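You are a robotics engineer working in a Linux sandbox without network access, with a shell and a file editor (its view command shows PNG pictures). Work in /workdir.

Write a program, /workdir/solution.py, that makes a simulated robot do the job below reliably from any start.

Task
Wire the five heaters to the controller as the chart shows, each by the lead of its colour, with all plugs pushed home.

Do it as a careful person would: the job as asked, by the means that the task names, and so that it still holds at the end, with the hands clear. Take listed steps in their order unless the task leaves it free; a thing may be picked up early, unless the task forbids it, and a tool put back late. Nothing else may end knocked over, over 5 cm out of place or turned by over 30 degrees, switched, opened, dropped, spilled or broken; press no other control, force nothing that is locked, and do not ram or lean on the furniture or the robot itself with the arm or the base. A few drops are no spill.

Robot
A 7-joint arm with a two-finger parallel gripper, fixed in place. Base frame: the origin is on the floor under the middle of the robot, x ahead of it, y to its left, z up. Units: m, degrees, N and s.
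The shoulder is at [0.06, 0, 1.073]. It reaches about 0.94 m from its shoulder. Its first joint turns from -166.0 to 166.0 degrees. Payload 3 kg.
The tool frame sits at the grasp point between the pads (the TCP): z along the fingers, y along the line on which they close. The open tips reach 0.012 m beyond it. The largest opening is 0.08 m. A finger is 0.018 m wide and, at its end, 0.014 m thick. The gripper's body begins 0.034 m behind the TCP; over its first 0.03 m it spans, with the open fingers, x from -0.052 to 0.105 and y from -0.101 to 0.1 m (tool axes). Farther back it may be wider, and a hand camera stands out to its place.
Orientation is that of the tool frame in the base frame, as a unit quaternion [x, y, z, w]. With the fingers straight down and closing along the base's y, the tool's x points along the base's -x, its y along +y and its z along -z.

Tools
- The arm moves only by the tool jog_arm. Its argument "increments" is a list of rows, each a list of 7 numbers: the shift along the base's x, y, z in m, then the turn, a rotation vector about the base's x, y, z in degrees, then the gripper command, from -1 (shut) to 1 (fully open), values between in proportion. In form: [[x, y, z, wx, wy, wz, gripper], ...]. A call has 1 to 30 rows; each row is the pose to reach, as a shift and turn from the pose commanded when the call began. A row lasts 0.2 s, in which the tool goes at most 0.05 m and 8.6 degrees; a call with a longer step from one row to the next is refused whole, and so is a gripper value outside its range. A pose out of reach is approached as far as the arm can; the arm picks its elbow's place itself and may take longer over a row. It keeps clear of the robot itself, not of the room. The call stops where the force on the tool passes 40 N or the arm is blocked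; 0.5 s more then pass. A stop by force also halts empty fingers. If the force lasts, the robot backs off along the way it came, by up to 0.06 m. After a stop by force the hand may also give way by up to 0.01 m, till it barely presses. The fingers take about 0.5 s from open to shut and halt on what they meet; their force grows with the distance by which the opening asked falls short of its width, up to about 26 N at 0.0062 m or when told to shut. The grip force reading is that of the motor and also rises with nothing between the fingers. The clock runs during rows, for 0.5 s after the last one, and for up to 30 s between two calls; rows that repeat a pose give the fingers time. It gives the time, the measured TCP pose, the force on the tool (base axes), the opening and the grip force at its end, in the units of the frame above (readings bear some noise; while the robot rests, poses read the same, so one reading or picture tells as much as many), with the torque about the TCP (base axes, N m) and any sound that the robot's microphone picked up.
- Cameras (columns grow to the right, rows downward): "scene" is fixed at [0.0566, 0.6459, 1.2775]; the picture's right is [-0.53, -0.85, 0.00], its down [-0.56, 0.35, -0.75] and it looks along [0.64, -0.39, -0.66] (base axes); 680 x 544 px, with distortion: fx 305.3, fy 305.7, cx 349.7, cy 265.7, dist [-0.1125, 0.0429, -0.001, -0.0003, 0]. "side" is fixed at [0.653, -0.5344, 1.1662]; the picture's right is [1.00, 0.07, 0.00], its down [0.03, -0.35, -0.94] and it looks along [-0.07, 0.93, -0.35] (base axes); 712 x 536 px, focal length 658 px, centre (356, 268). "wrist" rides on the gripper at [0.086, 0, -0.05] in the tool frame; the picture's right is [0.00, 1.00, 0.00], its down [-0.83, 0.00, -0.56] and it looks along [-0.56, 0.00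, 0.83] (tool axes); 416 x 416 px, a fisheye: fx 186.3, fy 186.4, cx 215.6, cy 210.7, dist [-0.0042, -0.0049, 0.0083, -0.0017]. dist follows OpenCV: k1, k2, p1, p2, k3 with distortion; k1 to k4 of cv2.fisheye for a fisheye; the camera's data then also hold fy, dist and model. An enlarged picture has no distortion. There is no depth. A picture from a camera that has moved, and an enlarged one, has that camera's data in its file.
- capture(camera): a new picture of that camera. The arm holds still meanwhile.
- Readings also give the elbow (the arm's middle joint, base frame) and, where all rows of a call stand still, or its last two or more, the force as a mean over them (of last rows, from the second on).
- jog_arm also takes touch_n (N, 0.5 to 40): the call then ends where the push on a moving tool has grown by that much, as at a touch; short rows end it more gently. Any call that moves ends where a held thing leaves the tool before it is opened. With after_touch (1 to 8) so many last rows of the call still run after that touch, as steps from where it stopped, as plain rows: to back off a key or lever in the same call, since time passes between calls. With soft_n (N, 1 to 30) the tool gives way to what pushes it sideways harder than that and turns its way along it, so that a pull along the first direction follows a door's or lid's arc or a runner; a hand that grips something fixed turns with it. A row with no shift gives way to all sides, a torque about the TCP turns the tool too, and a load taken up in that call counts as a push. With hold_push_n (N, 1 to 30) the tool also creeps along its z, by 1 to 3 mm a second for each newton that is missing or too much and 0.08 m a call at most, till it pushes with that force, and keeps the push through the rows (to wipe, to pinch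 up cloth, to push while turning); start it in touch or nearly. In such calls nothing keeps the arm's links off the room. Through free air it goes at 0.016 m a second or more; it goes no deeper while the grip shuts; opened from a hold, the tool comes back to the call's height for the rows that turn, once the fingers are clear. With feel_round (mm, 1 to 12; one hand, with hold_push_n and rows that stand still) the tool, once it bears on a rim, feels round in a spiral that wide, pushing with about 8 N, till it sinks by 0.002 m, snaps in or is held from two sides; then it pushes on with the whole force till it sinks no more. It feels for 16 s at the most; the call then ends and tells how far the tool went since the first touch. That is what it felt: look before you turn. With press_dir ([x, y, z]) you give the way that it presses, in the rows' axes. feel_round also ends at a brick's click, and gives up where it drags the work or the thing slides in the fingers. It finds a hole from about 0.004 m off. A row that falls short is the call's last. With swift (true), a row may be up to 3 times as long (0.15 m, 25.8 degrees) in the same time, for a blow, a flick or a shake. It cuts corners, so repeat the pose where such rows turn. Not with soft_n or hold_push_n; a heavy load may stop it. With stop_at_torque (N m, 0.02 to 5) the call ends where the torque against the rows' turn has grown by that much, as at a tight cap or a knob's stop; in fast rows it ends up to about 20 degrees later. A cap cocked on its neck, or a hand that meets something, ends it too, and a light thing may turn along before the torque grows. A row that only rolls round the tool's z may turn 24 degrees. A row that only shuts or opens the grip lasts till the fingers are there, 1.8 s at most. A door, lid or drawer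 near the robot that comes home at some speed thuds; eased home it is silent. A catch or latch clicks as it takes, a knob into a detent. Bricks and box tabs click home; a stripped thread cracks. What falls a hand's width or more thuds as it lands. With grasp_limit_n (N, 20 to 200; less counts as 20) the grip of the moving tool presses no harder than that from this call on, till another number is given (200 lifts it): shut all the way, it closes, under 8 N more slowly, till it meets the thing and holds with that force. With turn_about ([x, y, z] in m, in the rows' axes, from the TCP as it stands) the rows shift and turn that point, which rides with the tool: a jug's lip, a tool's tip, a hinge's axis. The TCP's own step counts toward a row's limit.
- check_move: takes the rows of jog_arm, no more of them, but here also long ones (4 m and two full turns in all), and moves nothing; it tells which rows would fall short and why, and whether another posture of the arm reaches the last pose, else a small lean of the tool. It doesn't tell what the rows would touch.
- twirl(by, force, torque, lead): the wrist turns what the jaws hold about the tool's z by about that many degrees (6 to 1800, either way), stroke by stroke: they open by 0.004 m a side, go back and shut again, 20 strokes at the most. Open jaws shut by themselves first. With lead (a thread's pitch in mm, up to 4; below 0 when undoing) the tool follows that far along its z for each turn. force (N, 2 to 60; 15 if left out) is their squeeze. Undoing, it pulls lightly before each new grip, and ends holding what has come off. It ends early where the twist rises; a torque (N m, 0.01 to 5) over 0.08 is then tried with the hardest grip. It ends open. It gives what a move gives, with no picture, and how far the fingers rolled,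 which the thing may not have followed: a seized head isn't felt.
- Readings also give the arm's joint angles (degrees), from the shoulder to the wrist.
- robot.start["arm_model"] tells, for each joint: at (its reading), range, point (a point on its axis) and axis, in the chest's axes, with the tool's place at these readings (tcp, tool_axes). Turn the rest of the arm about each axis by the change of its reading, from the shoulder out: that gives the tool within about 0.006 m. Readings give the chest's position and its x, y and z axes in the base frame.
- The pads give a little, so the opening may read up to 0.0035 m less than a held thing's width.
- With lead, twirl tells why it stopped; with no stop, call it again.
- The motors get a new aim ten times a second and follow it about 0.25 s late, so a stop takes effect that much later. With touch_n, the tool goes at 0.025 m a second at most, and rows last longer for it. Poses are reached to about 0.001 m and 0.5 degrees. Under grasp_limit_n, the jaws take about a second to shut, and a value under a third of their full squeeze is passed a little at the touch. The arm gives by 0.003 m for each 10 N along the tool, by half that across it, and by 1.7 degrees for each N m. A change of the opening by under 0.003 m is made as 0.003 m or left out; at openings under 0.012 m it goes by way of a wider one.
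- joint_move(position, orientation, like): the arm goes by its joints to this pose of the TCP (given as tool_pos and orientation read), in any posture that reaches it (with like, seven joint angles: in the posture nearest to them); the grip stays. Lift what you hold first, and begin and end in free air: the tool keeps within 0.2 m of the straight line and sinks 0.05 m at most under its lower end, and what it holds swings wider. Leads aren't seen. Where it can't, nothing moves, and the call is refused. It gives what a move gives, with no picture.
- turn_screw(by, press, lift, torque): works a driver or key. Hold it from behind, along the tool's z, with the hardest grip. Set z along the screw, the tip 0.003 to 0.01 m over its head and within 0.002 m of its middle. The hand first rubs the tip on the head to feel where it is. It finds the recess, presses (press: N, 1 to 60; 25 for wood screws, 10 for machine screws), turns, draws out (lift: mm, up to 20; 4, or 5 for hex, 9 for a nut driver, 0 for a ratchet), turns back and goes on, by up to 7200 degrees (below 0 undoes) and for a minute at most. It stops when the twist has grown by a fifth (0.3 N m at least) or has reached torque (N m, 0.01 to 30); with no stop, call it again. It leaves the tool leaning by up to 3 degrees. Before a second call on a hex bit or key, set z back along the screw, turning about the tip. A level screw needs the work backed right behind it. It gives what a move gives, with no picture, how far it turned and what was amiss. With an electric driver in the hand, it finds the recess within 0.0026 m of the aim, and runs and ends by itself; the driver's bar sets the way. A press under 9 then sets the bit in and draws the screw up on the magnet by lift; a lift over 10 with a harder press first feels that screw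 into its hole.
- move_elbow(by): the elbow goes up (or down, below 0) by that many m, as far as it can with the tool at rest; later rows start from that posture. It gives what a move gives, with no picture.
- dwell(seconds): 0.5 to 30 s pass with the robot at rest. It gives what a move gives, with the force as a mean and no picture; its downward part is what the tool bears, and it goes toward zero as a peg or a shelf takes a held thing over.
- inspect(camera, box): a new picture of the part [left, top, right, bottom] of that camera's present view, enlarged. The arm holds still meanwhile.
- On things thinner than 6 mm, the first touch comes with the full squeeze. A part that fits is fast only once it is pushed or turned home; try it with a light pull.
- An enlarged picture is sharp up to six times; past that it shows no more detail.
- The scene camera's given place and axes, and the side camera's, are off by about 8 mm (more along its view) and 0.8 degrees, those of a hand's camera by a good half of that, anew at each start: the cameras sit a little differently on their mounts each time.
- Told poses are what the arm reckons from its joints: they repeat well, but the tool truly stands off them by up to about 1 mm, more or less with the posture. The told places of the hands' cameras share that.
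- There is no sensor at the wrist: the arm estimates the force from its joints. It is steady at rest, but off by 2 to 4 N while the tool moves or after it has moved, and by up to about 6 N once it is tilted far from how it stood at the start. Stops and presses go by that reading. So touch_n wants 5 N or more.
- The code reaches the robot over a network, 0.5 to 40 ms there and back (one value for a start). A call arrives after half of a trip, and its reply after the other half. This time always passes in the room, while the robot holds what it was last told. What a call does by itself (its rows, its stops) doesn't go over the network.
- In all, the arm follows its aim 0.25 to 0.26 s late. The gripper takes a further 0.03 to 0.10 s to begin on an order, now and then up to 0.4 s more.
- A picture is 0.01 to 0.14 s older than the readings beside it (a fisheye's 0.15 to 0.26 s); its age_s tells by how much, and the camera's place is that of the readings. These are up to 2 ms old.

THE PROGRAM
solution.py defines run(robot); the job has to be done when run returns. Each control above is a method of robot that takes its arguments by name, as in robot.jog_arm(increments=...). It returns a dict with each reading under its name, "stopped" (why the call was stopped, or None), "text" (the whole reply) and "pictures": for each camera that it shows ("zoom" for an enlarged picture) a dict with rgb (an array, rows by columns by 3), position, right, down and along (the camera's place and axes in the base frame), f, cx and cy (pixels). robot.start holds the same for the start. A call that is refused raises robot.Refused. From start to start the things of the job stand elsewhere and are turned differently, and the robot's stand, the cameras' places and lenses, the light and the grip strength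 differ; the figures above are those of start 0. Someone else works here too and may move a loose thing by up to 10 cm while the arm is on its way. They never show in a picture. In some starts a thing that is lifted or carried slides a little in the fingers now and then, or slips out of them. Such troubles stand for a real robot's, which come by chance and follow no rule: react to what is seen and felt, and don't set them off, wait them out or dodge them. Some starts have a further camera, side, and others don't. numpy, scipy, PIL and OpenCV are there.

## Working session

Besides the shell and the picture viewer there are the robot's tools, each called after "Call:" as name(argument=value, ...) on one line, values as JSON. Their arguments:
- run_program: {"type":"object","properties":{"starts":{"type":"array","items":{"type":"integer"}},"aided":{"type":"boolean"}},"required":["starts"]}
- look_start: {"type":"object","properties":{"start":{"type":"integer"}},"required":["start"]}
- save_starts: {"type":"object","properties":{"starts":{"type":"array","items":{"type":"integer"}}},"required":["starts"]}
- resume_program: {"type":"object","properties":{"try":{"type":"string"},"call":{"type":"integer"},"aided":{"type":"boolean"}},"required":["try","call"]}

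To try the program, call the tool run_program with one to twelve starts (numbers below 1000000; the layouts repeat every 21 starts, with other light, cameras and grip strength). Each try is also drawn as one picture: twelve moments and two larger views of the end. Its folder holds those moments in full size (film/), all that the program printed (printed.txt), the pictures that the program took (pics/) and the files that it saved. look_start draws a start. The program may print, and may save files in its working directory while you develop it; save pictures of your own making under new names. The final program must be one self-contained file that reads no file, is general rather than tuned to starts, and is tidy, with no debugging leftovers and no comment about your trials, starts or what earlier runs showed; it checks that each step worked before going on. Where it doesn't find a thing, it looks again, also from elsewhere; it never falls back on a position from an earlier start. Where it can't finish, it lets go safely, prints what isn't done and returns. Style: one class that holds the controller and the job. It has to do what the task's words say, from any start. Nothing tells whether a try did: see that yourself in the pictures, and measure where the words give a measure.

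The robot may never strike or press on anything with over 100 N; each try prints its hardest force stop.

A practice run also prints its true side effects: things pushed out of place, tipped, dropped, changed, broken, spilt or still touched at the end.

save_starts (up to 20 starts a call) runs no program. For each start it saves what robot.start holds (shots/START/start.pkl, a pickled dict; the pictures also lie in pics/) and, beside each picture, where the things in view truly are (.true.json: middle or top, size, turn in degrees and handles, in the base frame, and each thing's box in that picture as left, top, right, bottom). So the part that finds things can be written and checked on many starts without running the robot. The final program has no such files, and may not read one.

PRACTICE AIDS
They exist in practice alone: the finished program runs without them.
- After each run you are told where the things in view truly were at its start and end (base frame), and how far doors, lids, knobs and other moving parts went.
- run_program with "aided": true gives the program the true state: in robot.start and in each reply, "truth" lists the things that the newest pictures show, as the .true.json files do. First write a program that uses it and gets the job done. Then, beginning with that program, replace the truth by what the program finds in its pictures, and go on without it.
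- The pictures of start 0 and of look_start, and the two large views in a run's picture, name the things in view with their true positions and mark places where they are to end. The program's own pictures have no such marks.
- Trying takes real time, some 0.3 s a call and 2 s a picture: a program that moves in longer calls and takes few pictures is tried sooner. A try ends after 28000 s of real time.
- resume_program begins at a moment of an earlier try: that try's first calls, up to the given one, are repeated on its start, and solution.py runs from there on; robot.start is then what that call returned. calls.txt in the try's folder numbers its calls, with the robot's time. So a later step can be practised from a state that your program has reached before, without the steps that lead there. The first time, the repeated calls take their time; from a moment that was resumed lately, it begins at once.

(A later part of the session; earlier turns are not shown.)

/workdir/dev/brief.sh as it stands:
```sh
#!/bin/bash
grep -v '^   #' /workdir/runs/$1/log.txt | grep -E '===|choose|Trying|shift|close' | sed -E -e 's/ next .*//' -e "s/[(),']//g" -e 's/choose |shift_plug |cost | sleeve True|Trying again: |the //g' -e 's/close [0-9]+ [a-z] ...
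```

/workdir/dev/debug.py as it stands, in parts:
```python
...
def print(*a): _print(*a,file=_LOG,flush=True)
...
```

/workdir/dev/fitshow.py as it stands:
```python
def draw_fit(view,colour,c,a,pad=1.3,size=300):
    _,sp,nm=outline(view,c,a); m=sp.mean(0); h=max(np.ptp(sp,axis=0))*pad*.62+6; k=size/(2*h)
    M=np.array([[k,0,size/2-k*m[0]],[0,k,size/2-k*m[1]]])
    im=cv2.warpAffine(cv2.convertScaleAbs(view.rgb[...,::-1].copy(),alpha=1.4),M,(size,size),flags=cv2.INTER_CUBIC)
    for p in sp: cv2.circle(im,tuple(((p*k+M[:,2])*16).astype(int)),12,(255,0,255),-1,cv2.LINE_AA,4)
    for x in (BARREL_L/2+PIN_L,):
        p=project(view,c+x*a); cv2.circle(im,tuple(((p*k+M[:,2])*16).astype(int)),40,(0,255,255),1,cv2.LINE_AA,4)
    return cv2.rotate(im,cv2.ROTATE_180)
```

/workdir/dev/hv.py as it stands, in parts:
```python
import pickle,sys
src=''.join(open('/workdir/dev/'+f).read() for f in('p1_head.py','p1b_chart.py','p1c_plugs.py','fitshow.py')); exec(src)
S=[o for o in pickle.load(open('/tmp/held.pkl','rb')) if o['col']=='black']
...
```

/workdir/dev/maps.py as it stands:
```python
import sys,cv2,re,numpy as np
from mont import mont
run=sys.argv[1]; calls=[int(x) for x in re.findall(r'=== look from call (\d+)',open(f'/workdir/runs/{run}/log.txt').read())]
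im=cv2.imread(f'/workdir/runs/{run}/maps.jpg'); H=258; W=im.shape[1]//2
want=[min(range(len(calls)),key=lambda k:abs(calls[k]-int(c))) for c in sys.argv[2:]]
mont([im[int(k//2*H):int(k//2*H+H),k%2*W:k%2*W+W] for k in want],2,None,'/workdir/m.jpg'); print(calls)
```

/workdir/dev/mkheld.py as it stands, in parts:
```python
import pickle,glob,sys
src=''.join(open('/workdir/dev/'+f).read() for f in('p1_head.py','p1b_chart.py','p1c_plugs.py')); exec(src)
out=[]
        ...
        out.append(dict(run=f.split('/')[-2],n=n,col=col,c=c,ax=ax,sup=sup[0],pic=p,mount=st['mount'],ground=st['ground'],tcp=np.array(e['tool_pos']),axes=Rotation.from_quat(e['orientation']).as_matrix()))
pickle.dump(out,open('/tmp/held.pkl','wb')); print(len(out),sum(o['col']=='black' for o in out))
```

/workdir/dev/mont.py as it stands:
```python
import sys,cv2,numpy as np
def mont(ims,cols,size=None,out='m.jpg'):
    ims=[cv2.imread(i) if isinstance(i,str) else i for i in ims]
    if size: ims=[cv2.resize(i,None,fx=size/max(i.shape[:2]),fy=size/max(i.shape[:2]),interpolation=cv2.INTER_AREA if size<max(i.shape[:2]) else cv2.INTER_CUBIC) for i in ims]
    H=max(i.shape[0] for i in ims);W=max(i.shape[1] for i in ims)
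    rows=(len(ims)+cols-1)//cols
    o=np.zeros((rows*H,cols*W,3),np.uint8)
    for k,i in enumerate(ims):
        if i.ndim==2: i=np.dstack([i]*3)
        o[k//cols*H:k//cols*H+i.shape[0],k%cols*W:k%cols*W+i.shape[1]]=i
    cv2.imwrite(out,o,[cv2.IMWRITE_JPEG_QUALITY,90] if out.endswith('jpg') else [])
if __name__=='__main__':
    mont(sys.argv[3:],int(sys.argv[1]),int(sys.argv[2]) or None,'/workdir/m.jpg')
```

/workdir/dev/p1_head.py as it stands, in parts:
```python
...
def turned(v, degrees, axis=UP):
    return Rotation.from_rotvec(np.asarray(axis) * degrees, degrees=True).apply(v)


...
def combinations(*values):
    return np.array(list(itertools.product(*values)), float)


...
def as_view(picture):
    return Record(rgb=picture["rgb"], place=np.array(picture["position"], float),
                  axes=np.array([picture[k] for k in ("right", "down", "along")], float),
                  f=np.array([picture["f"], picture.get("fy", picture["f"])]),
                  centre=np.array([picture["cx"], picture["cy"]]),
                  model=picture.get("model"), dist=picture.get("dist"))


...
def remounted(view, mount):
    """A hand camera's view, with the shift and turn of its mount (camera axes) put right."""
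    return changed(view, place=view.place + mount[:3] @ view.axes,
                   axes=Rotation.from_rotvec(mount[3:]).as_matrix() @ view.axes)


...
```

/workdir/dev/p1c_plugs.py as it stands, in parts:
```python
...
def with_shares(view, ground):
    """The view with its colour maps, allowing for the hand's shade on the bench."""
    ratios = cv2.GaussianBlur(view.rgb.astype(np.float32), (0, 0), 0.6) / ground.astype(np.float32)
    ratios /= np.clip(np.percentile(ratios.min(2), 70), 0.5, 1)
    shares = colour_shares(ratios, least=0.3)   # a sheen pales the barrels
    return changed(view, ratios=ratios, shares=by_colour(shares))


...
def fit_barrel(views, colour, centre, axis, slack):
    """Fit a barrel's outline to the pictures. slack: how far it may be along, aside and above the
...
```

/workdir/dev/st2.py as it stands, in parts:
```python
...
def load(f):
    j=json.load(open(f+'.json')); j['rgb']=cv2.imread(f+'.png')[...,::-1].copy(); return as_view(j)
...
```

View /workdir/m.jpg

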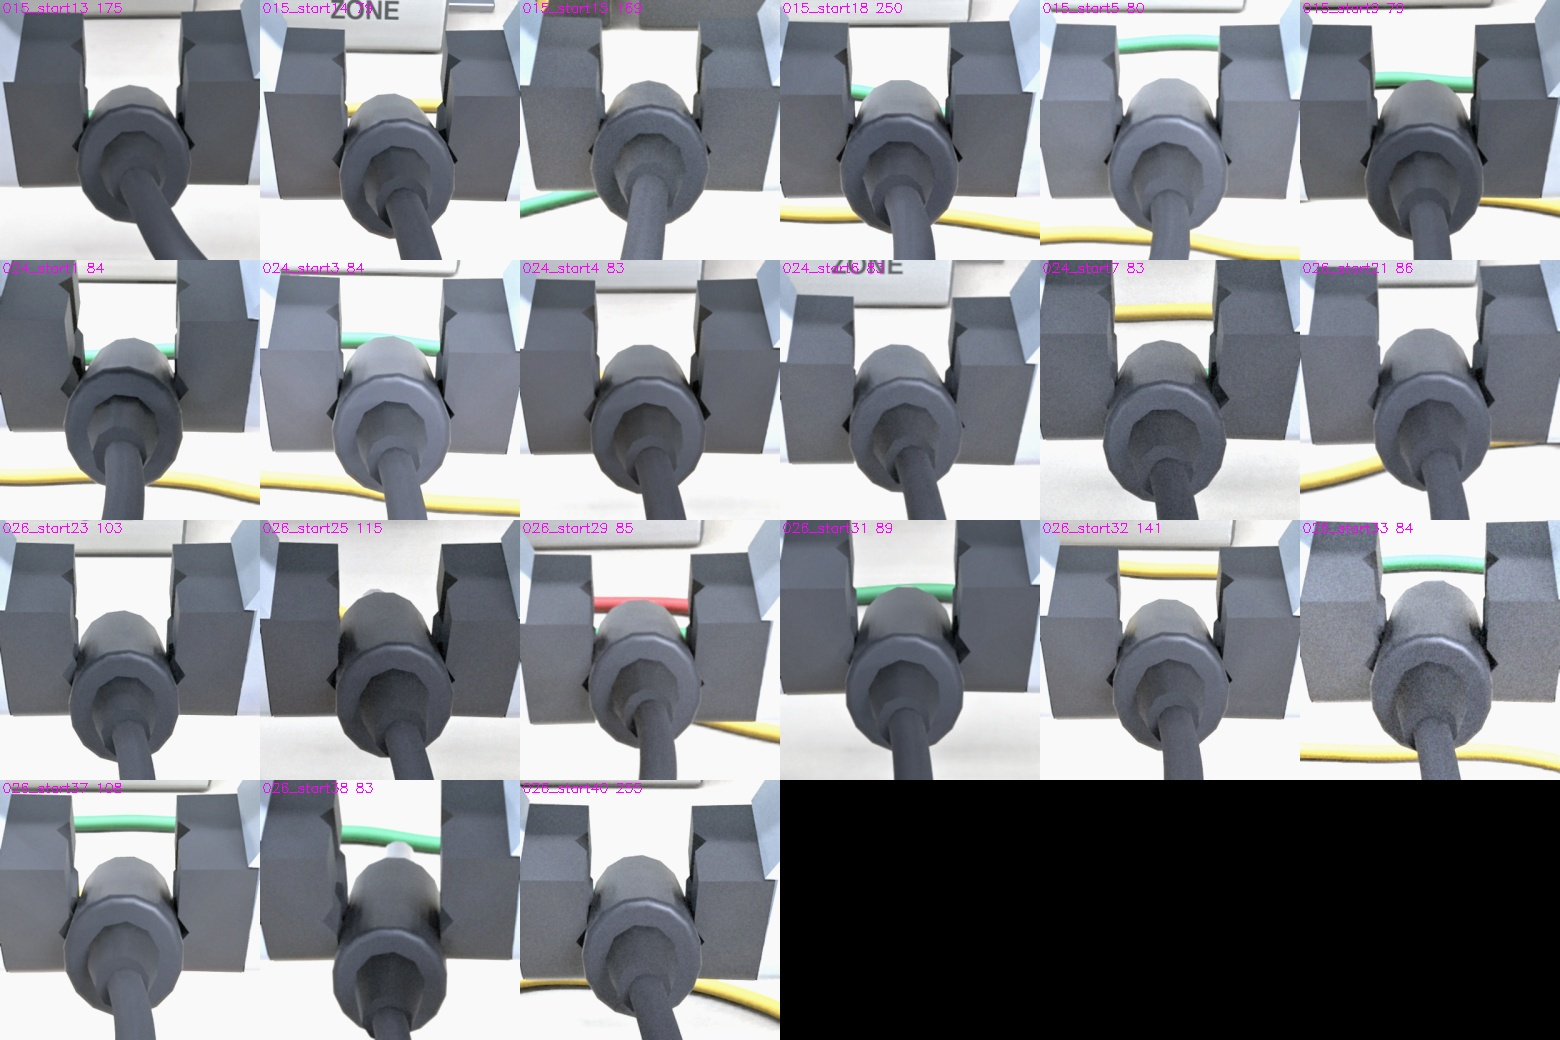

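```bash
cd /workdir && cat > dev/he.py <<'E'
import pickle,sys
src=''.join(open('/workdir/dev/'+f).read() for f in('p1_head.py','p1b_chart.py','p1c_plugs.py','fitshow.py'))
for a in sys.argv[2:]:
    x,y=a.split('=>'); assert x in src; src=src.replace(x,y)
exec(src)
S=[o for o in pickle.load(open('/tmp/held.pkl','rb')) if (o['col']=='black')==(sys.argv[1]=='black')]
if sys.argv[1]!='black': S=S[::3]
ims=[];R=[]
for o in S:
    p=dict(o['pic']); p['rgb']=cv2.imdecode(p['rgb'],1); v=with_shares(remounted(as_view(p),o['mount']),o['ground'])
    A=o['axes']; c0=o['tcp']+A@[0.0006,0,0.009]; a0=A@[-np.sin(np.radians(67)),0,np.cos(np.radians(67))]
    fits=[fit_barrel([v],o['col'],c0+al*a0,turned(a0,t,A[:,1]),(0.004,0.001,0.003,0.03,0.15)) for al,t in combinations((0,-0.006,0.006),(0,-12,12))]
    c,a,(s,)=max(fits,key=lambda f:f[2][0])
    pit=lambda a:np.degrees(np.arctan2(-(a@A)[0],(a@A)[2]))
    tip=lambda c,a:(c+0.046*a-o['tcp'])@A*1000
    R.append((s,o['sup'],np.linalg.norm(np.cross(tip(c,a)-tip(o['c'],o['ax']),a@A)),np.degrees((a@A)[1])))
    im=draw_fit(v,o['col'],c,a,1.5,160); cv2.putText(im,f"{o['run'][2:].replace('_start',':')}:{o['n']} {s:.2f}",(2,12),0,.4,(255,255,0)); cv2.putText(im,f"{pit(o['ax']):.0f}>{pit(a):.0f} y{R[-1][3]:.1f}",(2,155),0,.45,(0,255,0)); ims.append(im)
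R=np.array(R); print('sup new/old',R[:,0].mean().round(3),R[:,1].mean().round(3),'min',R[:,0].min().round(2),'tip change',np.percentile(R[:,2],[50,90,100]).round(1),'yaw sd',R[:,3].std().round(2))
while len(ims)%10: ims.append(ims[0]*0)
cv2.imwrite('/workdir/m.jpg',np.vstack([np.hstack(ims[i:i+10]) for i in range(0,len(ims),10)]))
E
python dev/he.py col 'min(2), 70)=>min(2), 90)' & python dev/he.py black 'min(2), 70)=>min(2), 90)' ; wait; python dev/he.py black 'min(2), 70)=>min(2), 90)' 'bright - 0.65=>bright - 0.45'
```

```text
sup new/old 0.538 0.497 min 0.42 tip change [ 0.1 11.6 16.4] yaw sd 0.47
sup new/old 0.843 0.85 min 0.68 tip change [0.  0.1 0.8] yaw sd 0.76
sup new/old 0.546 0.497 min 0.43 tip change [ 0.1 11.6 16.4] yaw sd 0.47
```

View /workdir/m.jpg

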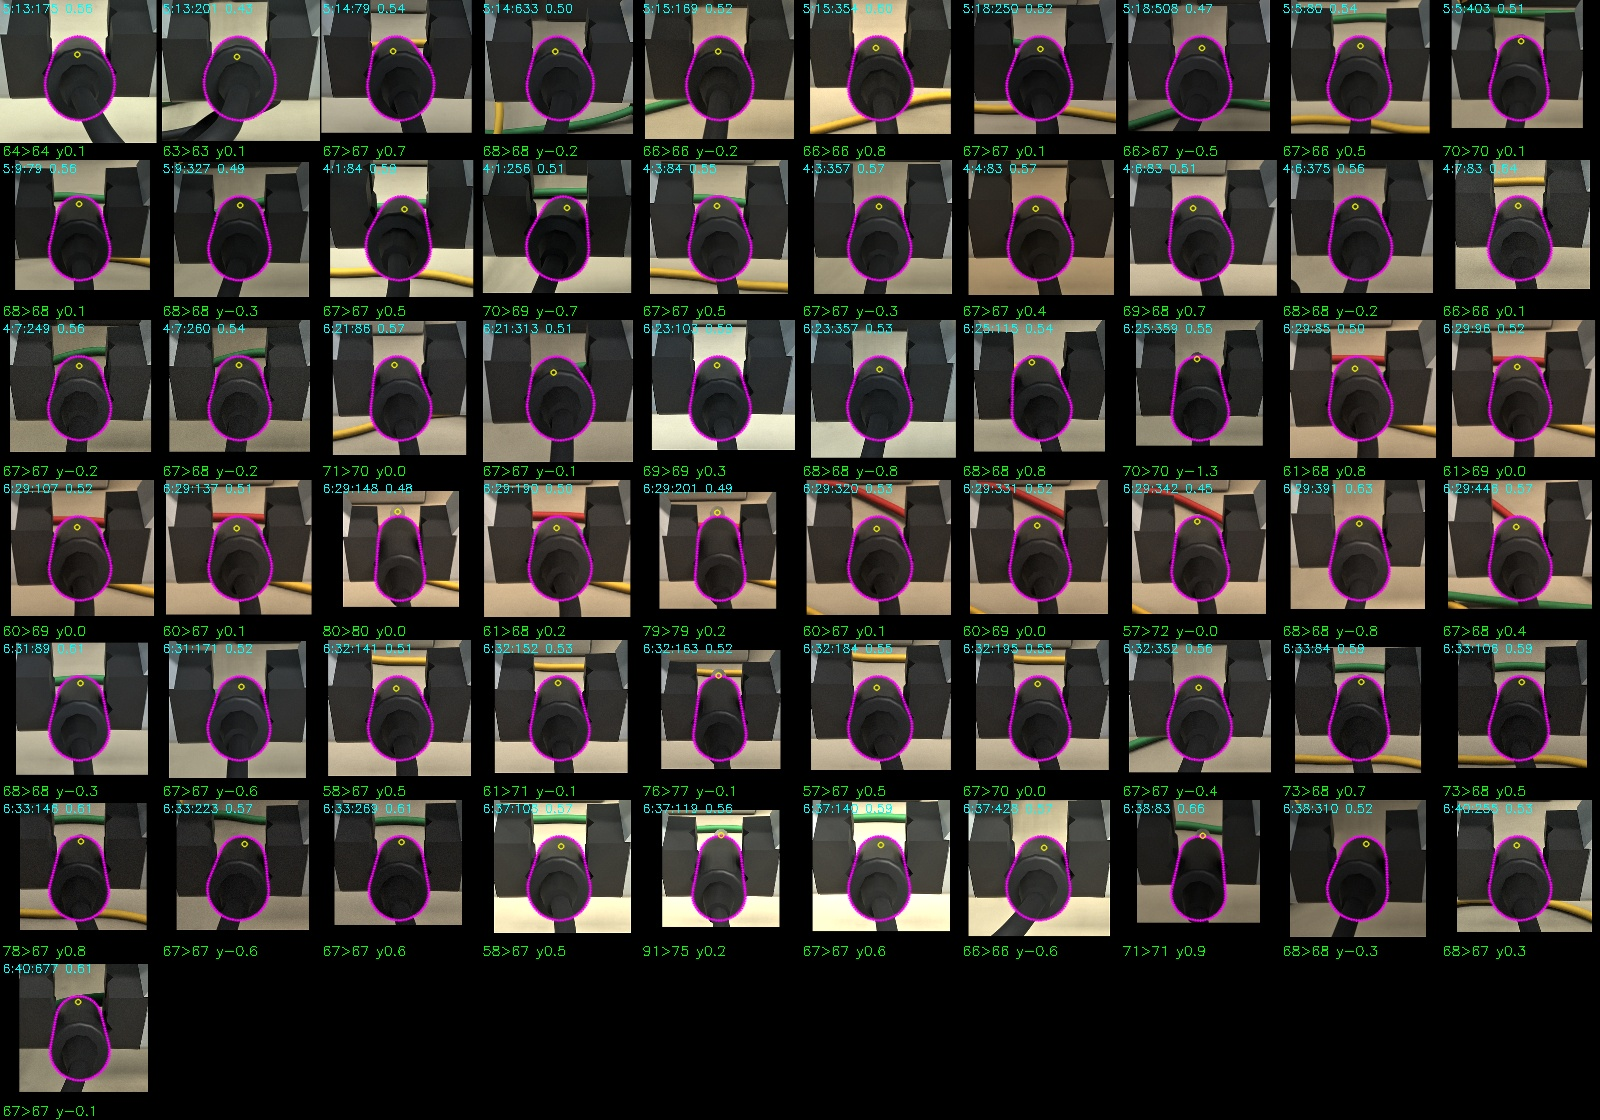

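```bash
cd /workdir && cat dev/mkset.py dev/ev.py; ls /tmp/*.pkl; dev/brief.sh 026_start40 | cut -c1-190
```

```text
import sys; a=sys.argv[1:]; sys.argv=sys.argv[:1]; __name__='x'
exec(open('/workdir/dev/replay.py').read())
for run in a:
    log=load(run)[0]; D=_U(open(f'/workdir/runs/{run}/log.pkl','rb')).load(); S=[]
    for old in D['notes']:
        if old[0]!='close': continue
        n=old[1]; j=replay(run,max(c for c in D['states'] if c<n),log)
        ps=[p for p in j.scene.plugs if p.colour==old[2]]
        if not ps: continue
        plug=min(ps,key=lambda p:np.linalg.norm(p.centre-old[3]))
        pic=[l for l in log if l['n']==n][0]
        above=min(j.scene.views.items(),key=lambda v:abs(v[0]-j.on_bench(plug.centre)[0]))[1]
        S.append(dict(run=run,n=n,plug=vars(plug),near=vars(remounted(as_view(pic['pic']),j.mount)),above=vars(above),old=old,st={k:getattr(j,k) for k in('origin','right','inward','ground')}))
    pickle.dump(S,open(f'/tmp/set_{run}.pkl','wb'))
import sys,glob,time; a=sys.argv[1:]; sys.argv=sys.argv[:1]; __name__='x'
exec(open('/workdir/dev/replay.py').read()); exec(open('/workdir/dev/fitshow.py').read())
from multiprocessing import Pool
S=[s for f in sorted(glob.glob('/tmp/set_*.pkl')) for s in _U(open(f,'rb')).load()]
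def one(k):
    s=S[k]; j=Wiring.__new__(Wiring); vars(j).update(s['st']); plug=Record(**s['plug'])
    j.scene=Record(views={0:Record(**s['above'])}); j.enlarge=lambda p:Record(**s['near']); j.move=j.set_gap=lambda *a,**k:None
    out={}; j.note=lambda k,*a:out.update(r=a)
    try: j.look_closely(plug,Record(gap=0,tcp=np.zeros(3),axes=None)); ok=True
    except Trouble: ok=False
    col,views,c,ax,sup=out['r']; sh=changed(views[0],rgb=np.repeat(views[0].shares[col][...,None]*180,3,2).astype(np.uint8))
    return col,j.on_bench(c)*1000,np.degrees(ax[2]),sup,ok,j.on_bench(s['old'][3])*1000,s['old'][5],[draw_fit(v,col,c,ax,1.8,170) for v in (views[0],sh,views[1])]
import multiprocessing, types
sys.modules['x']=sys.modules['__main__']
with Pool(2) as p: R=p.map(one,range(len(S)))
ims=[]
for col in COLOURS:
    r=[x for x in R if x[0]==col]; print(col,len(r),'sup',np.percentile([x[3][0] for x in r],[0,10,50]).round(2),'old',np.percentile([x[6][0] for x in r],[0,10,50]).round(2),'h',np.percentile([x[1][2] for x in r],[0,10,50,90,100]).round(1))
for s,(col,c,pitch,sup,ok,oc,osup,im) in zip(S,R):
    if not ok or c[2]>11 or c[2]<5.5 or abs(pitch)>8 or np.linalg.norm(c-oc)>2.5 or sup[0]<.45:
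        print(s['run'],s['n'],col,c.round(1),round(pitch),np.round(sup,2),ok,'old',oc.round(1),np.round(osup,2)); cv2.putText(im[0],f"{s['run'][2:]} {s['n']}",(2,12),0,.45,(255,255,0)); ims+=im
mont(ims[:54],9,None,'/workdir/m.jpg')
/tmp/held.pkl
/tmp/set_014_start15.pkl
/tmp/set_014_start5.pkl
/tmp/set_015_start13.pkl
/tmp/set_015_start14.pkl
/tmp/set_015_start15.pkl
/tmp/set_015_start18.pkl
/tmp/set_015_start5.pkl
/tmp/set_015_start9.pkl
36 | plug_in blue 1 barrel 0.12 |  [ 559 -182 7] yaw -91 pitch 0 sup [0.89 0.93] 
66 | black 0 lengthwise 1.2 |  [-39 -11 9] yaw 88 pitch -0 sup [0.52 0.41] | -> [-19 -205 7] 88 | fingers did not take hold. 
82 | black 0 lengthwise 1.33 |  [-39. -11 9] yaw 87 pitch -0 sup [0.48 0.45] | -> [-19 -205 7] 88 | fingers did not take hold. 
98 | red 1 lengthwise 2.28 |  [333 -39 7] yaw -86 pitch 0 sup [1. 0.86] | -> [353 -135 7] -87 
117 | plug_in red 1 barrel 0.12 |  [ 354. -135 7] yaw -87 pitch -0 sup [0.89 0.98] 
145 | yellow 1 lengthwise 1.03 |  [ 472 -103 7] yaw -89 pitch 0 sup [0.99 0.93] | -> [473 -145 7] -90 
164 | plug_in yellow 1 barrel 0.12 |  [ 473. -142 7] yaw -89 pitch -0 sup [0.88 0.92] 
191 | black 1 lengthwise 0.6 |  [530 -35 7] yaw -92 pitch -0 sup [0.76 0 ] | -> [510 -135 7] -92 | fingers did not take hold. 
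207 | black 1 lengthwise 0.66 |  [522 -27 9] yaw -85 pitch 0 sup [0.77 0.13] | black plug is not where it was seen. 
218 | black 0 lengthwise 1.2 |  [-41 -11 7] yaw 84 pitch -0 sup [0.41 0.42] | -> [-21 -185 7] 84 
237 | plug_in black 0 barrel 0.12 |  [ -27 -193 7] yaw 104 pitch -0 sup [0.84 0.89] 
264 | green 0 lengthwise 1.11 |  [-127 -61 7] yaw 93 pitch 0 sup [0.95 0.78] | -> [-87 -215 7] 93 
283 | plug_in green 0 barrel 0.12 |  [ -98 -222 7] yaw 110 pitch -0 sup [0.82 0.97] 
309 | plug_in blue 0 barrel 0.12 |  [-103 -173 7] yaw 102 pitch -0 sup [0.86 1. ] 
336 | plug_in yellow 0 barrel 1.12 |  [ -87 -108 7] yaw 86 pitch -0 sup [0.84 0 ] 
363 | plug_in red 0 barrel 0.12 |  [-197 -102 7] yaw 84 pitch -0 sup [0.87 0.91] 
390 | black 1 lengthwise 0.96 |  [503 -30 11] yaw -89 pitch 1 sup [0.77 0.89] | -> [503 -135 7] -89 | fingers did not take hold. 
406 | green 1 lengthwise 2.91 |  [445 -10 7] yaw -76 pitch -0 sup [0.95 0.88] sleeve False | green plug is not where it was seen. 
417 | green 1 lengthwise 3.19 |  [445 -10 7] yaw -76 pitch 0 sup [0.95 0.88] sleeve False | green plug is not where it was seen. 
428 | black 1 lengthwise 0.96 |  [503 -30 11] yaw -92 pitch 4 sup [0.68 0.87] | -> [503 -135 7] -92 | fingers did not take hold. 
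444 | green 1 lengthwise 3.48 |  [448 -10 7] yaw -74 pitch 0 sup [0.91 0.84] sleeve False | green plug is not where it was seen. 
455 | black 1 lengthwise 1.02 |  [511 -27 11] yaw -88 pitch 0 sup [0.77 0.89] | -> [511 -135 7] -89 | lead was caught or lost on way. 
473 | green 1 cable 10.79 | -> [411 -65 7] -37 | fingers did not take hold. 
488 | black 1 lengthwise 1.25 |  [508 -16 11] yaw -85 pitch 1 sup [0.77 0.84] | -> [509 -135 7] -85 | fingers did not take hold. 
504 | green 1 cable 9.29 | -> [411 -65 7] -36 
521 | green 1 cable 4.88 | -> [409 -115 7] 38 | lead was caught or lost on way. 
540 | green 1 cable 5.84 | -> [465 -135 7] -15 | fingers did not take hold. 
554 | black 1 lengthwise 2.07 |  [352 -57 14] yaw 121 pitch -14 sup [0.37 0 ] sleeve False | black plug is not where it was seen. 
565 | green 1 cable 7.01 | -> [306 -105 7] -30 
583 | green 1 barrel 0.12 |  [ 337 -139 9] yaw 44 pitch 6 sup [0.79 0.91] | -> [457 -135 7] 45 
602 | black 1 lengthwise 1.64 |  [353 -65 9] yaw 134 pitch -4 sup [0.67 0.68] sleeve False | black plug is not where it was seen. 
613 | black 1 lengthwise 1.69 |  [352 -65 9] yaw 136 pitch -0 sup [0.68 0.62] sleeve False | black plug is not where it was seen. 
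624 | black 1 cable 4.9 | -> [188 -115 7] -76 
641 | plug_in black 1 barrel 0.12 |  [ 230 -224 7] yaw -18 pitch 0 sup [0.69 0.58] | arm was stopped in row 1: force on tool passed its limit at 40 N readings are from after s 
659 | plug_in black 1 barrel 0.52 |  [ 229. -223 7] yaw -20 pitch 0 sup [0.72 0 ] 
686 | green 1 cable 8.3 | -> [328 -65 7] -68 
703 | plug_in green 1 barrel 1.12 |  [ 331 -152 7] yaw -49 pitch -0 sup [0.64 0.86] | arm was stopped in row 5: force on tool passed its limit at 43 N readings are from after s | arm was sto
```

```bash
cd /workdir && python dev/ev.py | head -8; sed -i 's/np.percentile(ratios.min(2), 70)/np.percentile(ratios.min(2), 90)/' dev/p1c_plugs.py; python dev/ev.py | head -20; python dev/maps.py 026_start40 66 191 390 473 554 641
```

```text
red 18 sup [0.77 0.81 0.87] old [0.78 0.81 0.86] h [7.5 7.5 7.5 7.5 7.5]
yellow 34 sup [0.65 0.69 0.76] old [0.44 0.57 0.72] h [ 7.5  7.5  7.5  7.5 11.5]
green 41 sup [0.48 0.64 0.8 ] old [0.51 0.54 0.79] h [ 7.5  7.5  7.5  7.5 11.5]
blue 17 sup [0.77 0.82 0.87] old [0.82 0.82 0.86] h [7.5 7.5 7.5 8.3 9.5]
black 45 sup [0.21 0.48 0.74] old [0.21 0.38 0.64] h [ 7.5  7.5  7.5  9.5 11.5]
014_start15 61 black [-34.3 -46.7   9.5] 4 [0.52 0.47] True old [-36.7 -54.2  15.5] [0.41 0.6 ]
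014_start15 237 black [-13.6 -68.4   9.5] 0 [0.21 0.5 ] False old [-15.4 -70.2  12.6] [0.22 0.48]
014_start15 280 black [ 518.3 -114.1    7.5] 0 [0.78 0.88] True old [ 520.6 -114.     5.8] [0.82 0.7 ]
red 18 sup [0.76 0.8  0.86] old [0.78 0.81 0.86] h [7.5 7.5 7.5 7.5 7.5]
yellow 34 sup [0.59 0.65 0.72] old [0.44 0.57 0.72] h [ 7.5  7.5  7.5  7.5 11.5]
green 41 sup [0.49 0.6  0.79] old [0.51 0.54 0.79] h [ 7.5  7.5  7.5  7.5 11.5]
blue 17 sup [0.76 0.8  0.86] old [0.82 0.82 0.86] h [7.5 7.5 7.5 8.3 9.5]
black 45 sup [0.22 0.47 0.71] old [0.21 0.38 0.64] h [ 7.5  7.5  7.5  9.5 11.5]
014_start15 61 black [-34.3 -46.8   9.5] 3 [0.49 0.49] True old [-36.7 -54.2  15.5] [0.41 0.6 ]
014_start15 237 black [-13.4 -66.7   7.5] 0 [0.22 0.46] False old [-15.4 -70.2  12.6] [0.22 0.48]
014_start15 280 black [ 518.3 -114.1    7.5] 0 [0.77 0.86] True old [ 520.6 -114.     5.8] [0.82 0.7 ]
014_start15 360 green [ 502.4 -190.9    7.5] 0 [0.72 0.78] True old [ 504.5 -191.3    5.9] [0.72 0.58]
014_start15 421 black [-34.6 -66.4   7.5] 0 [0.22 0.37] False old [-36.  -82.7  28.7] [0.21 0.7 ]
014_start15 465 black [ -15.6 -137.9    9.5] 18 [0.64 0.62] True old [ -15.6 -139.5   11.3] [0.66 0.64]
014_start5 403 green [ -53.3 -140.9    7.5] 0 [0.55 0.54] True old [ -55.5 -140.7    5.3] [0.54 0.51]
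014_start5 512 green [ -35.1 -131.9    7.5] 0 [0.54 0.13] False old [ -40.6 -128.2    1.6] [0.54 0.32]
015_start14 123 green [-40.4 -47.   11.5] 3 [0.9  0.87] True old [-40.7 -47.5  12. ] [0.9  0.86]
015_start14 330 black [ 477.8 -147.2   11.5] 4 [0.77 0.87] True old [ 478.3 -144.1    7.9] [0.46 0.85]
015_start14 599 yellow [ 188.6 -135.2   11.5] 10 [0.7 0.9] True old [ 187.6 -135.7   12.7] [0.77 0.98]
015_start15 97 black [-34.8 -46.5   9.5] 3 [0.46 0.42] True old [-37.2 -57.3  18. ] [0.38 0.7 ]
015_start15 107 black [-34.5 -46.2   9.5] 2 [0.46 0.44] True old [-37.5 -58.6  19.1] [0.38 0.76]
015_start15 117 yellow [371.6 -85.5   7.5] 0 [0.95 0.67] True old [371.1 -87.    9.7] [0.96 0.68]
015_start15 231 black [-32.5 -45.7   7.5] 0 [0.44 0.21] True old [-36.1 -65.4  22.3] [0.33 0.77]
[36, 66, 82, 98, 117, 145, 164, 191, 207, 218, 237, 264, 283, 309, 336, 363, 390, 406, 417, 428, 444, 455, 473, 488, 504, 521, 540, 554, 565, 583, 602, 613, 624, 641, 659, 686, 703]
```

```bash
cd /workdir && cp m.jpg m40.jpg && python - <<'E'
p='dev/p1c_plugs.py'; s=open(p).read()
s=s.replace('''    ratios /= np.clip(np.percentile(ratios.min(2), 90), 0.5, 1)
''','''    light = ratios.min(2)
    ratios /= np.clip(np.percentile(light[light > 0.5 * np.percentile(light, 95)], 65), 0.5, 1)
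''')
open(p,'w').write(s)
E
python dev/ev.py | head -5; python dev/he.py black
```

```text
red 18 sup [0.77 0.81 0.87] old [0.78 0.81 0.86] h [7.5 7.5 7.5 7.5 7.5]
yellow 34 sup [0.65 0.68 0.76] old [0.44 0.57 0.72] h [ 7.5  7.5  7.5  7.5 11.5]
green 41 sup [0.49 0.63 0.8 ] old [0.51 0.54 0.79] h [ 7.5  7.5  7.5  7.5 11.5]
blue 17 sup [0.76 0.81 0.87] old [0.82 0.82 0.86] h [7.5 7.5 7.5 8.3 9.5]
black 45 sup [0.22 0.48 0.74] old [0.21 0.38 0.64] h [ 7.5  7.5  7.5  9.5 11.5]
sup new/old 0.535 0.497 min 0.41 tip change [ 0.1 11.6 16.4] yaw sd 0.47
```

View /workdir/m40.jpg

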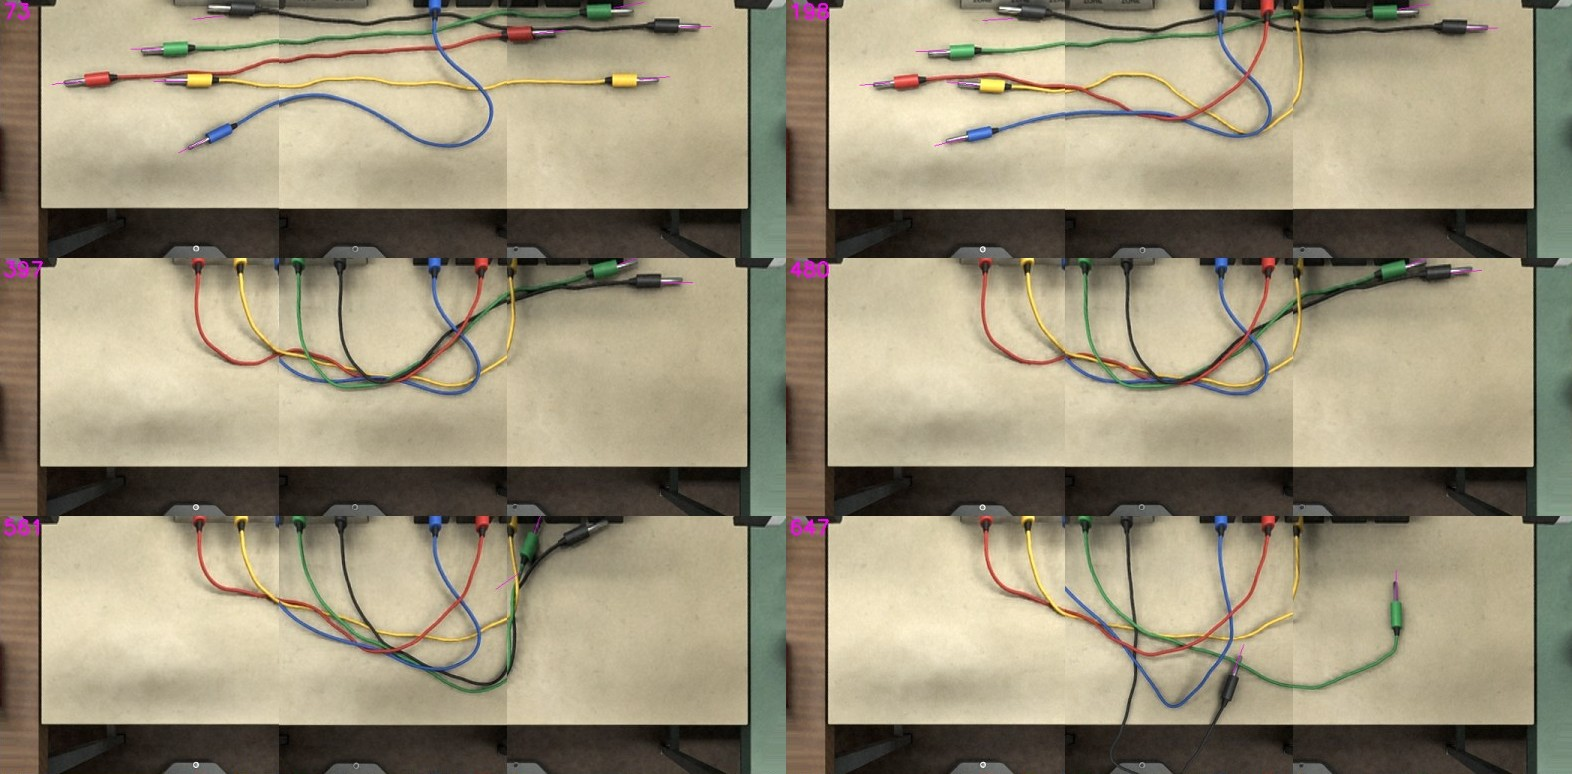

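```bash
cd /workdir && grep -B4 -E 'did not take hold|caught' runs/026_start40/log.txt | grep -E '^   #|Try' | sed -E 's/ q\[[^]]*\]//' | cut -c1-170 | head -36; python - <<'E'
import cv2
im=cv2.imread('/workdir/runs/026_start40/tiles.jpg'); print(im.shape); cv2.imwrite('/workdir/m.jpg',im[:1000])
E
```

```text
   #78 t122.7 d[2.4, 3.5, -39.5] w[3, -3, -7]  p[-39.7, -17.7, 50.9] F[2, -1, 1] g0.0418 
   #79 t125.0 d[-0.1, -0.7, -24.9] w[0, 0, 0] {'touch_n': 6} p[-40.3, -19.2, 26.2] F[-1, -2, 4] g0.0418 
   #80 t126.4 d[0.0, 0.0, 0.0] w[0, 0, 0]  p[-40.2, -19.0, 25.8] F[-2, 1, 1] g0.0 
   #81 t127.7 d[0.0, 0.0, 0.0] w[0, 0, 0]  p[-40.2, -19.0, 25.8] F[-2, 1, 1] g0.0418 
Trying again: the fingers did not take hold.
   #94 t150.4 d[2.3, 5.3, -38.8] w[0, -1, -12]  p[-38.9, -18.3, 51.3] F[1, -4, 3] g0.0418 
   #95 t152.7 d[-0.4, -0.4, -25.3] w[0, 1, 0] {'touch_n': 6} p[-39.6, -18.4, 25.7] F[0, -3, 0] g0.0418 
   #96 t154.2 d[0.0, 0.0, 0.0] w[0, 0, 0]  p[-39.7, -18.5, 25.7] F[0, -2, 0] g0.0 
   #97 t155.6 d[0.0, 0.0, 0.0] w[0, 0, 0]  p[-39.8, -18.6, 25.8] F[1, -2, 2] g0.042 
Trying again: the fingers did not take hold.
   #203 t353.3 d[1.1, -2.5, -39.0] w[0, 0, -2]  p[530.3, -37.7, 49.5] F[-1, 0, 0] g0.0416 
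   #204 t355.6 d[-0.1, 0.3, -24.7] w[0, 0, 0] {'touch_n': 6} p[529.6, -38.2, 22.9] F[-2, -1, 2] g0.0416 
   #205 t356.9 d[0.0, 0.0, 0.0] w[0, 0, 0]  p[529.5, -38.0, 23.7] F[-1, -1, 0] g0.0 
   #206 t358.2 d[0.0, 0.0, 0.0] w[0, 0, 0]  p[529.9, -38.0, 24.2] F[-1, -1, 1] g0.0418 
Trying again: the fingers did not take hold.
   #402 t717.0 d[-1.1, -2.3, -36.7] w[-1, -1, 1]  p[502.6, -33.0, 54.8] F[0, -1, 0] g0.042 
   #403 t719.4 d[0.4, -0.3, -26.7] w[0, 0, 0] {'touch_n': 6} p[503.1, -33.9, 27.4] F[-1, -2, 0] g0.042 
   #404 t720.7 d[0.0, 0.0, 0.0] w[0, 0, 0]  p[503.1, -33.9, 27.4] F[-1, -2, 0] g0.0 
   #405 t722.0 d[0.0, 0.0, 0.0] w[0, 0, 0]  p[503.1, -33.9, 27.4] F[-1, -2, 0] g0.0418 
Trying again: the fingers did not take hold.
   #440 t782.9 d[-3.4, -0.6, -36.8] w[-3, -3, -2]  p[501.9, -33.2, 54.2] F[0, -2, 0] g0.0418 
   #441 t785.2 d[-0.1, -0.2, -26.1] w[0, 0, 0] {'touch_n': 6} p[501.6, -32.6, 28.2] F[-1, -1, 2] g0.0418 
   #442 t786.6 d[0.0, 0.0, 0.0] w[0, 0, 0]  p[501.7, -33.0, 28.0] F[0, -2, 2] g0.0 
   #443 t787.9 d[0.0, 0.0, 0.0] w[0, 0, 0]  p[501.7, -33.0, 28.0] F[1, -2, 2] g0.0418 
Trying again: the fingers did not take hold.
   #467 t831.0 d[0.1, -0.7, -37.5] w[-10, 8, -4]  p[510.3, -28.8, 52.9] F[1, -3, 2] g0.0418 
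   #468 t833.3 d[1.0, -0.3, -26.1] w[0, 0, 0] {'touch_n': 6} p[512.0, -28.8, 27.1] F[-1, -1, 3] g0.0418 
   #469 t834.6 d[0.0, 0.0, 0.0] w[0, 0, 0]  p[512.0, -28.8, 27.0] F[-1, -1, 3] g0.0308 
   #470 t835.9 d[0.0, 0.0, 51.0] w[0, 0, 0] {'touch_n': 14} p[512.2, -28.9, 49.8] F[-1, -1, -2] g0.0 ['stopped in row 2: the held thing left the tool; the commanded pose 
Trying again: the lead was caught or lost on the way.
   #484 t860.9 d[0.3, -0.3, -25.5] w[0, 0, 0] {'touch_n': 6} p[279.2, -88.2, 20.6] F[0, 1, 4] g0.0198 ["stopped in row 9: the force on the tool changed by as much as was 
   #485 t861.6 d[0.0, 0.0, 0.7] w[0, 0, 0]  p[278.9, -88.7, 21.0] F[1, 1, 4] g0.0198 
   #486 t863.0 d[0.0, 0.0, 0.0] w[0, 0, 0]  p[278.1, -87.8, 21.1] F[-2, 2, 3] g0.0 
   #487 t865.1 d[0.0, 0.0, 0.0] w[0, 0, 0]  p[277.5, -87.5, 22.2] F[0, -2, 2] g0.0198 
Trying again: the fingers did not take hold.
   #500 t890.8 d[1.9, 1.1, -36.7] w[0, -1, 15]  p[509.3, -23.2, 51.9] F[-1, -1, 0] g0.0418 
(1600, 1600, 3)
```

View /workdir/m.jpg

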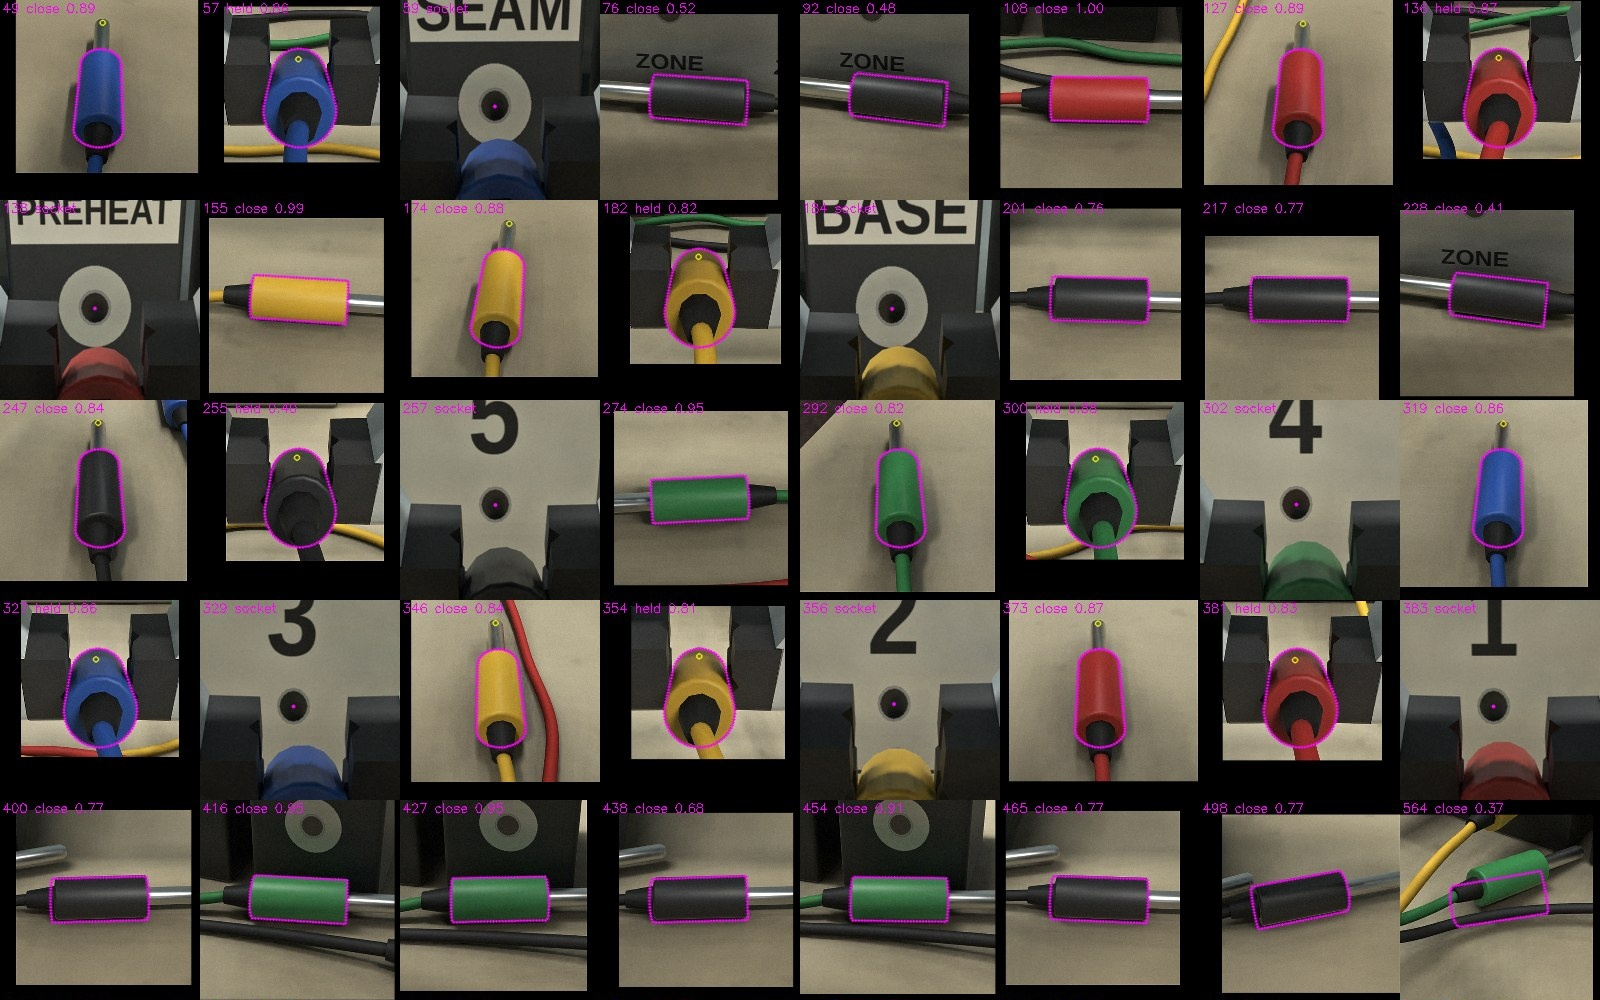

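```bash
cd /workdir && grep reach runs/026_*/log.txt | grep -v '#' | cut -c1-70; cat dev/lw.py; python dev/lw.py 026_start40 026_start29 026_start37 026_start23 2>&1 | tail -40
```

```text
runs/026_start21/log.txt:reach 47 0.013 0.0
runs/026_start23/log.txt:reach 45 0.0131 0.0
runs/026_start25/log.txt:reach 76 0.0134 0.009554253
runs/026_start29/log.txt:reach 45 0.0141 0.0
runs/026_start31/log.txt:reach 47 0.013 0.012381431
runs/026_start32/log.txt:reach 45 0.0129 0.0
runs/026_start33/log.txt:reach 45 0.012 0.0
runs/026_start37/log.txt:reach 46 0.0124 0.0
runs/026_start38/log.txt:reach 45 0.0124 0.0
runs/026_start40/log.txt:reach 45 0.0139 0.0
import sys,re,glob; sys.path.insert(0,'/workdir')
from dev.lg import *
import numpy as np
from scipy.spatial.transform import Rotation
for run in sys.argv[1:]:
    log=load(run)[0]; pics={l['n']:l for l in log}
    L=open(f'/workdir/runs/{run}/log.txt').read().split('\n')
    for i,l in enumerate(L):
        if l.startswith('shift') and 'lengthwise' in l:
            c=L[i-1].split(); n=int(c[1]); R=Rotation.from_quat(pics[n]['orientation']).as_matrix()
            g=[float(re.search(r' g([\d.]+)',x).group(1)) for x in L[i+1:i+6] if x.startswith('   #')]
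            p=re.search(r'p\[(.*?)\]',L[i+2]).group(1)
            tr=[x for x in L[i+1:i+9] if x.startswith('Trying')]
            print(run[4:],n,c[2],re.search(r'at \[(.*?)\]',L[i-1]).group(1),'yaw',l.split('] ')[1].split()[0],'lean',round(np.degrees(np.arccos(-R[2,2]))),'tcp',p,g[2:],'FAIL '+tr[0][14:40] if tr else '')
start40 76 black -39.5 -11.4   9.5 yaw 88 lean 27 tcp -40.3, -19.2, 26.2 [0.0, 0.0418] FAIL the fingers did not take h
start40 92 black -39.  -11.7   9.5 yaw 88 lean 31 tcp -39.6, -18.4, 25.7 [0.0, 0.042] FAIL the fingers did not take h
start40 108 red 333.5 -39.7   7.5 yaw -87 lean 18 tcp 333.4, -42.9, 25.8 [0.0308, 0.0308, 0.0308] 
start40 155 yellow  472.6 -103.2    7.5 yaw -90 lean 5 tcp 472.3, -104.8, 24.6 [0.0308, 0.0308, 0.0308] 
start40 201 black 530.3 -35.9   7.5 yaw -92 lean 5 tcp 529.6, -38.2, 22.9 [0.0, 0.0418] FAIL the fingers did not take h
start40 228 black -41.1 -11.1   7.5 yaw 84 lean 27 tcp -42.9, -20.4, 23.3 [0.0308, 0.0308, 0.0308] 
start40 274 green -127.2  -61.4    7.5 yaw 93 lean 5 tcp -127.0, -62.3, 24.7 [0.0308, 0.0308, 0.0308] 
start40 400 black 503.3 -30.4  11.5 yaw -89 lean 18 tcp 503.1, -33.9, 27.4 [0.0, 0.0418] FAIL the fingers did not take h
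start40 438 black 503.4 -30.6  11.5 yaw -92 lean 18 tcp 501.6, -32.6, 28.2 [0.0, 0.0418] FAIL the fingers did not take h
start40 465 black 511.4 -27.5  11.5 yaw -89 lean 18 tcp 512.0, -28.8, 27.1 [0.0308, 0.0] FAIL the lead was caught or los
start40 498 black 508.7 -16.8  11.5 yaw -85 lean 22 tcp 509.0, -24.2, 26.8 [0.0, 0.0418] FAIL the fingers did not take h
start29 364 green 404.7 -30.    7.5 yaw -88 lean 18 tcp 405.0, -33.2, 25.6 [0.0307, 0.0307, 0.0307] 
start29 465 green -68.8 -90.5   7.5 yaw 87 lean 5 tcp -68.3, -91.4, 24.9 [0.0307, 0.0307, 0.0307] 
start29 511 red -33.4 -20.    9.5 yaw 109 lean 31 tcp -30.2, -27.3, 25.8 [0.0, 0.0418] FAIL the fingers did not take h
start29 627 yellow -110.3  -48.4    7.5 yaw 68 lean 18 tcp -111.8, -51.3, 26.5 [0.0307, 0.0307, 0.0307] 
start37 81 black -99.  -71.7   7.5 yaw 74 lean 5 tcp -99.8, -73.0, 23.8 [0.031, 0.031, 0.031] 
start37 159 red  341.7 -166.9    7.5 yaw -93 lean 18 tcp 341.8, -168.9, 24.6 [0.031, 0.031, 0.031] 
start37 205 green -207.3  -37.9    7.5 yaw 83 lean 5 tcp -207.4, -39.5, 23.7 [0.031, 0.031, 0.031] 
start37 282 green 330.7 -47.4   7.5 yaw -100 lean 18 tcp 329.9, -49.7, 23.9 [0.031, 0.031, 0.031] 
start37 328 yellow -147.8  -10.7    7.5 yaw 77 lean 22 tcp -149.3, -16.6, 24.9 [0.031, 0.031, 0.031] 
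start37 401 black 442.1 -97.7   9.5 yaw -85 lean 5 tcp 442.4, -99.0, 23.7 [0.031, 0.031, 0.031] 
start23 76 black -113.9 -120.3    7.5 yaw 93 lean 5 tcp -114.7, -120.9, 24.6 [0.0308, 0.0308, 0.0308] 
start23 149 green -104.5  -83.1    7.5 yaw 92 lean 5 tcp -104.2, -84.5, 24.0 [0.0308, 0.0308, 0.0308] 
start23 284 yellow 356.8 -35.9   7.5 yaw -75 lean 22 tcp 357.1, -38.6, 24.6 [0.0308, 0.0308, 0.0308] 
start23 330 black 446.6 -78.9   7.5 yaw -87 lean 5 tcp 446.2, -80.5, 23.9 [0.0308, 0.0308, 0.0308] 
start23 376 green 434.4 -53.2   7.5 yaw -93 lean 5 tcp 434.6, -54.7, 23.9 [0.0308, 0.0308, 0.0308] 
```

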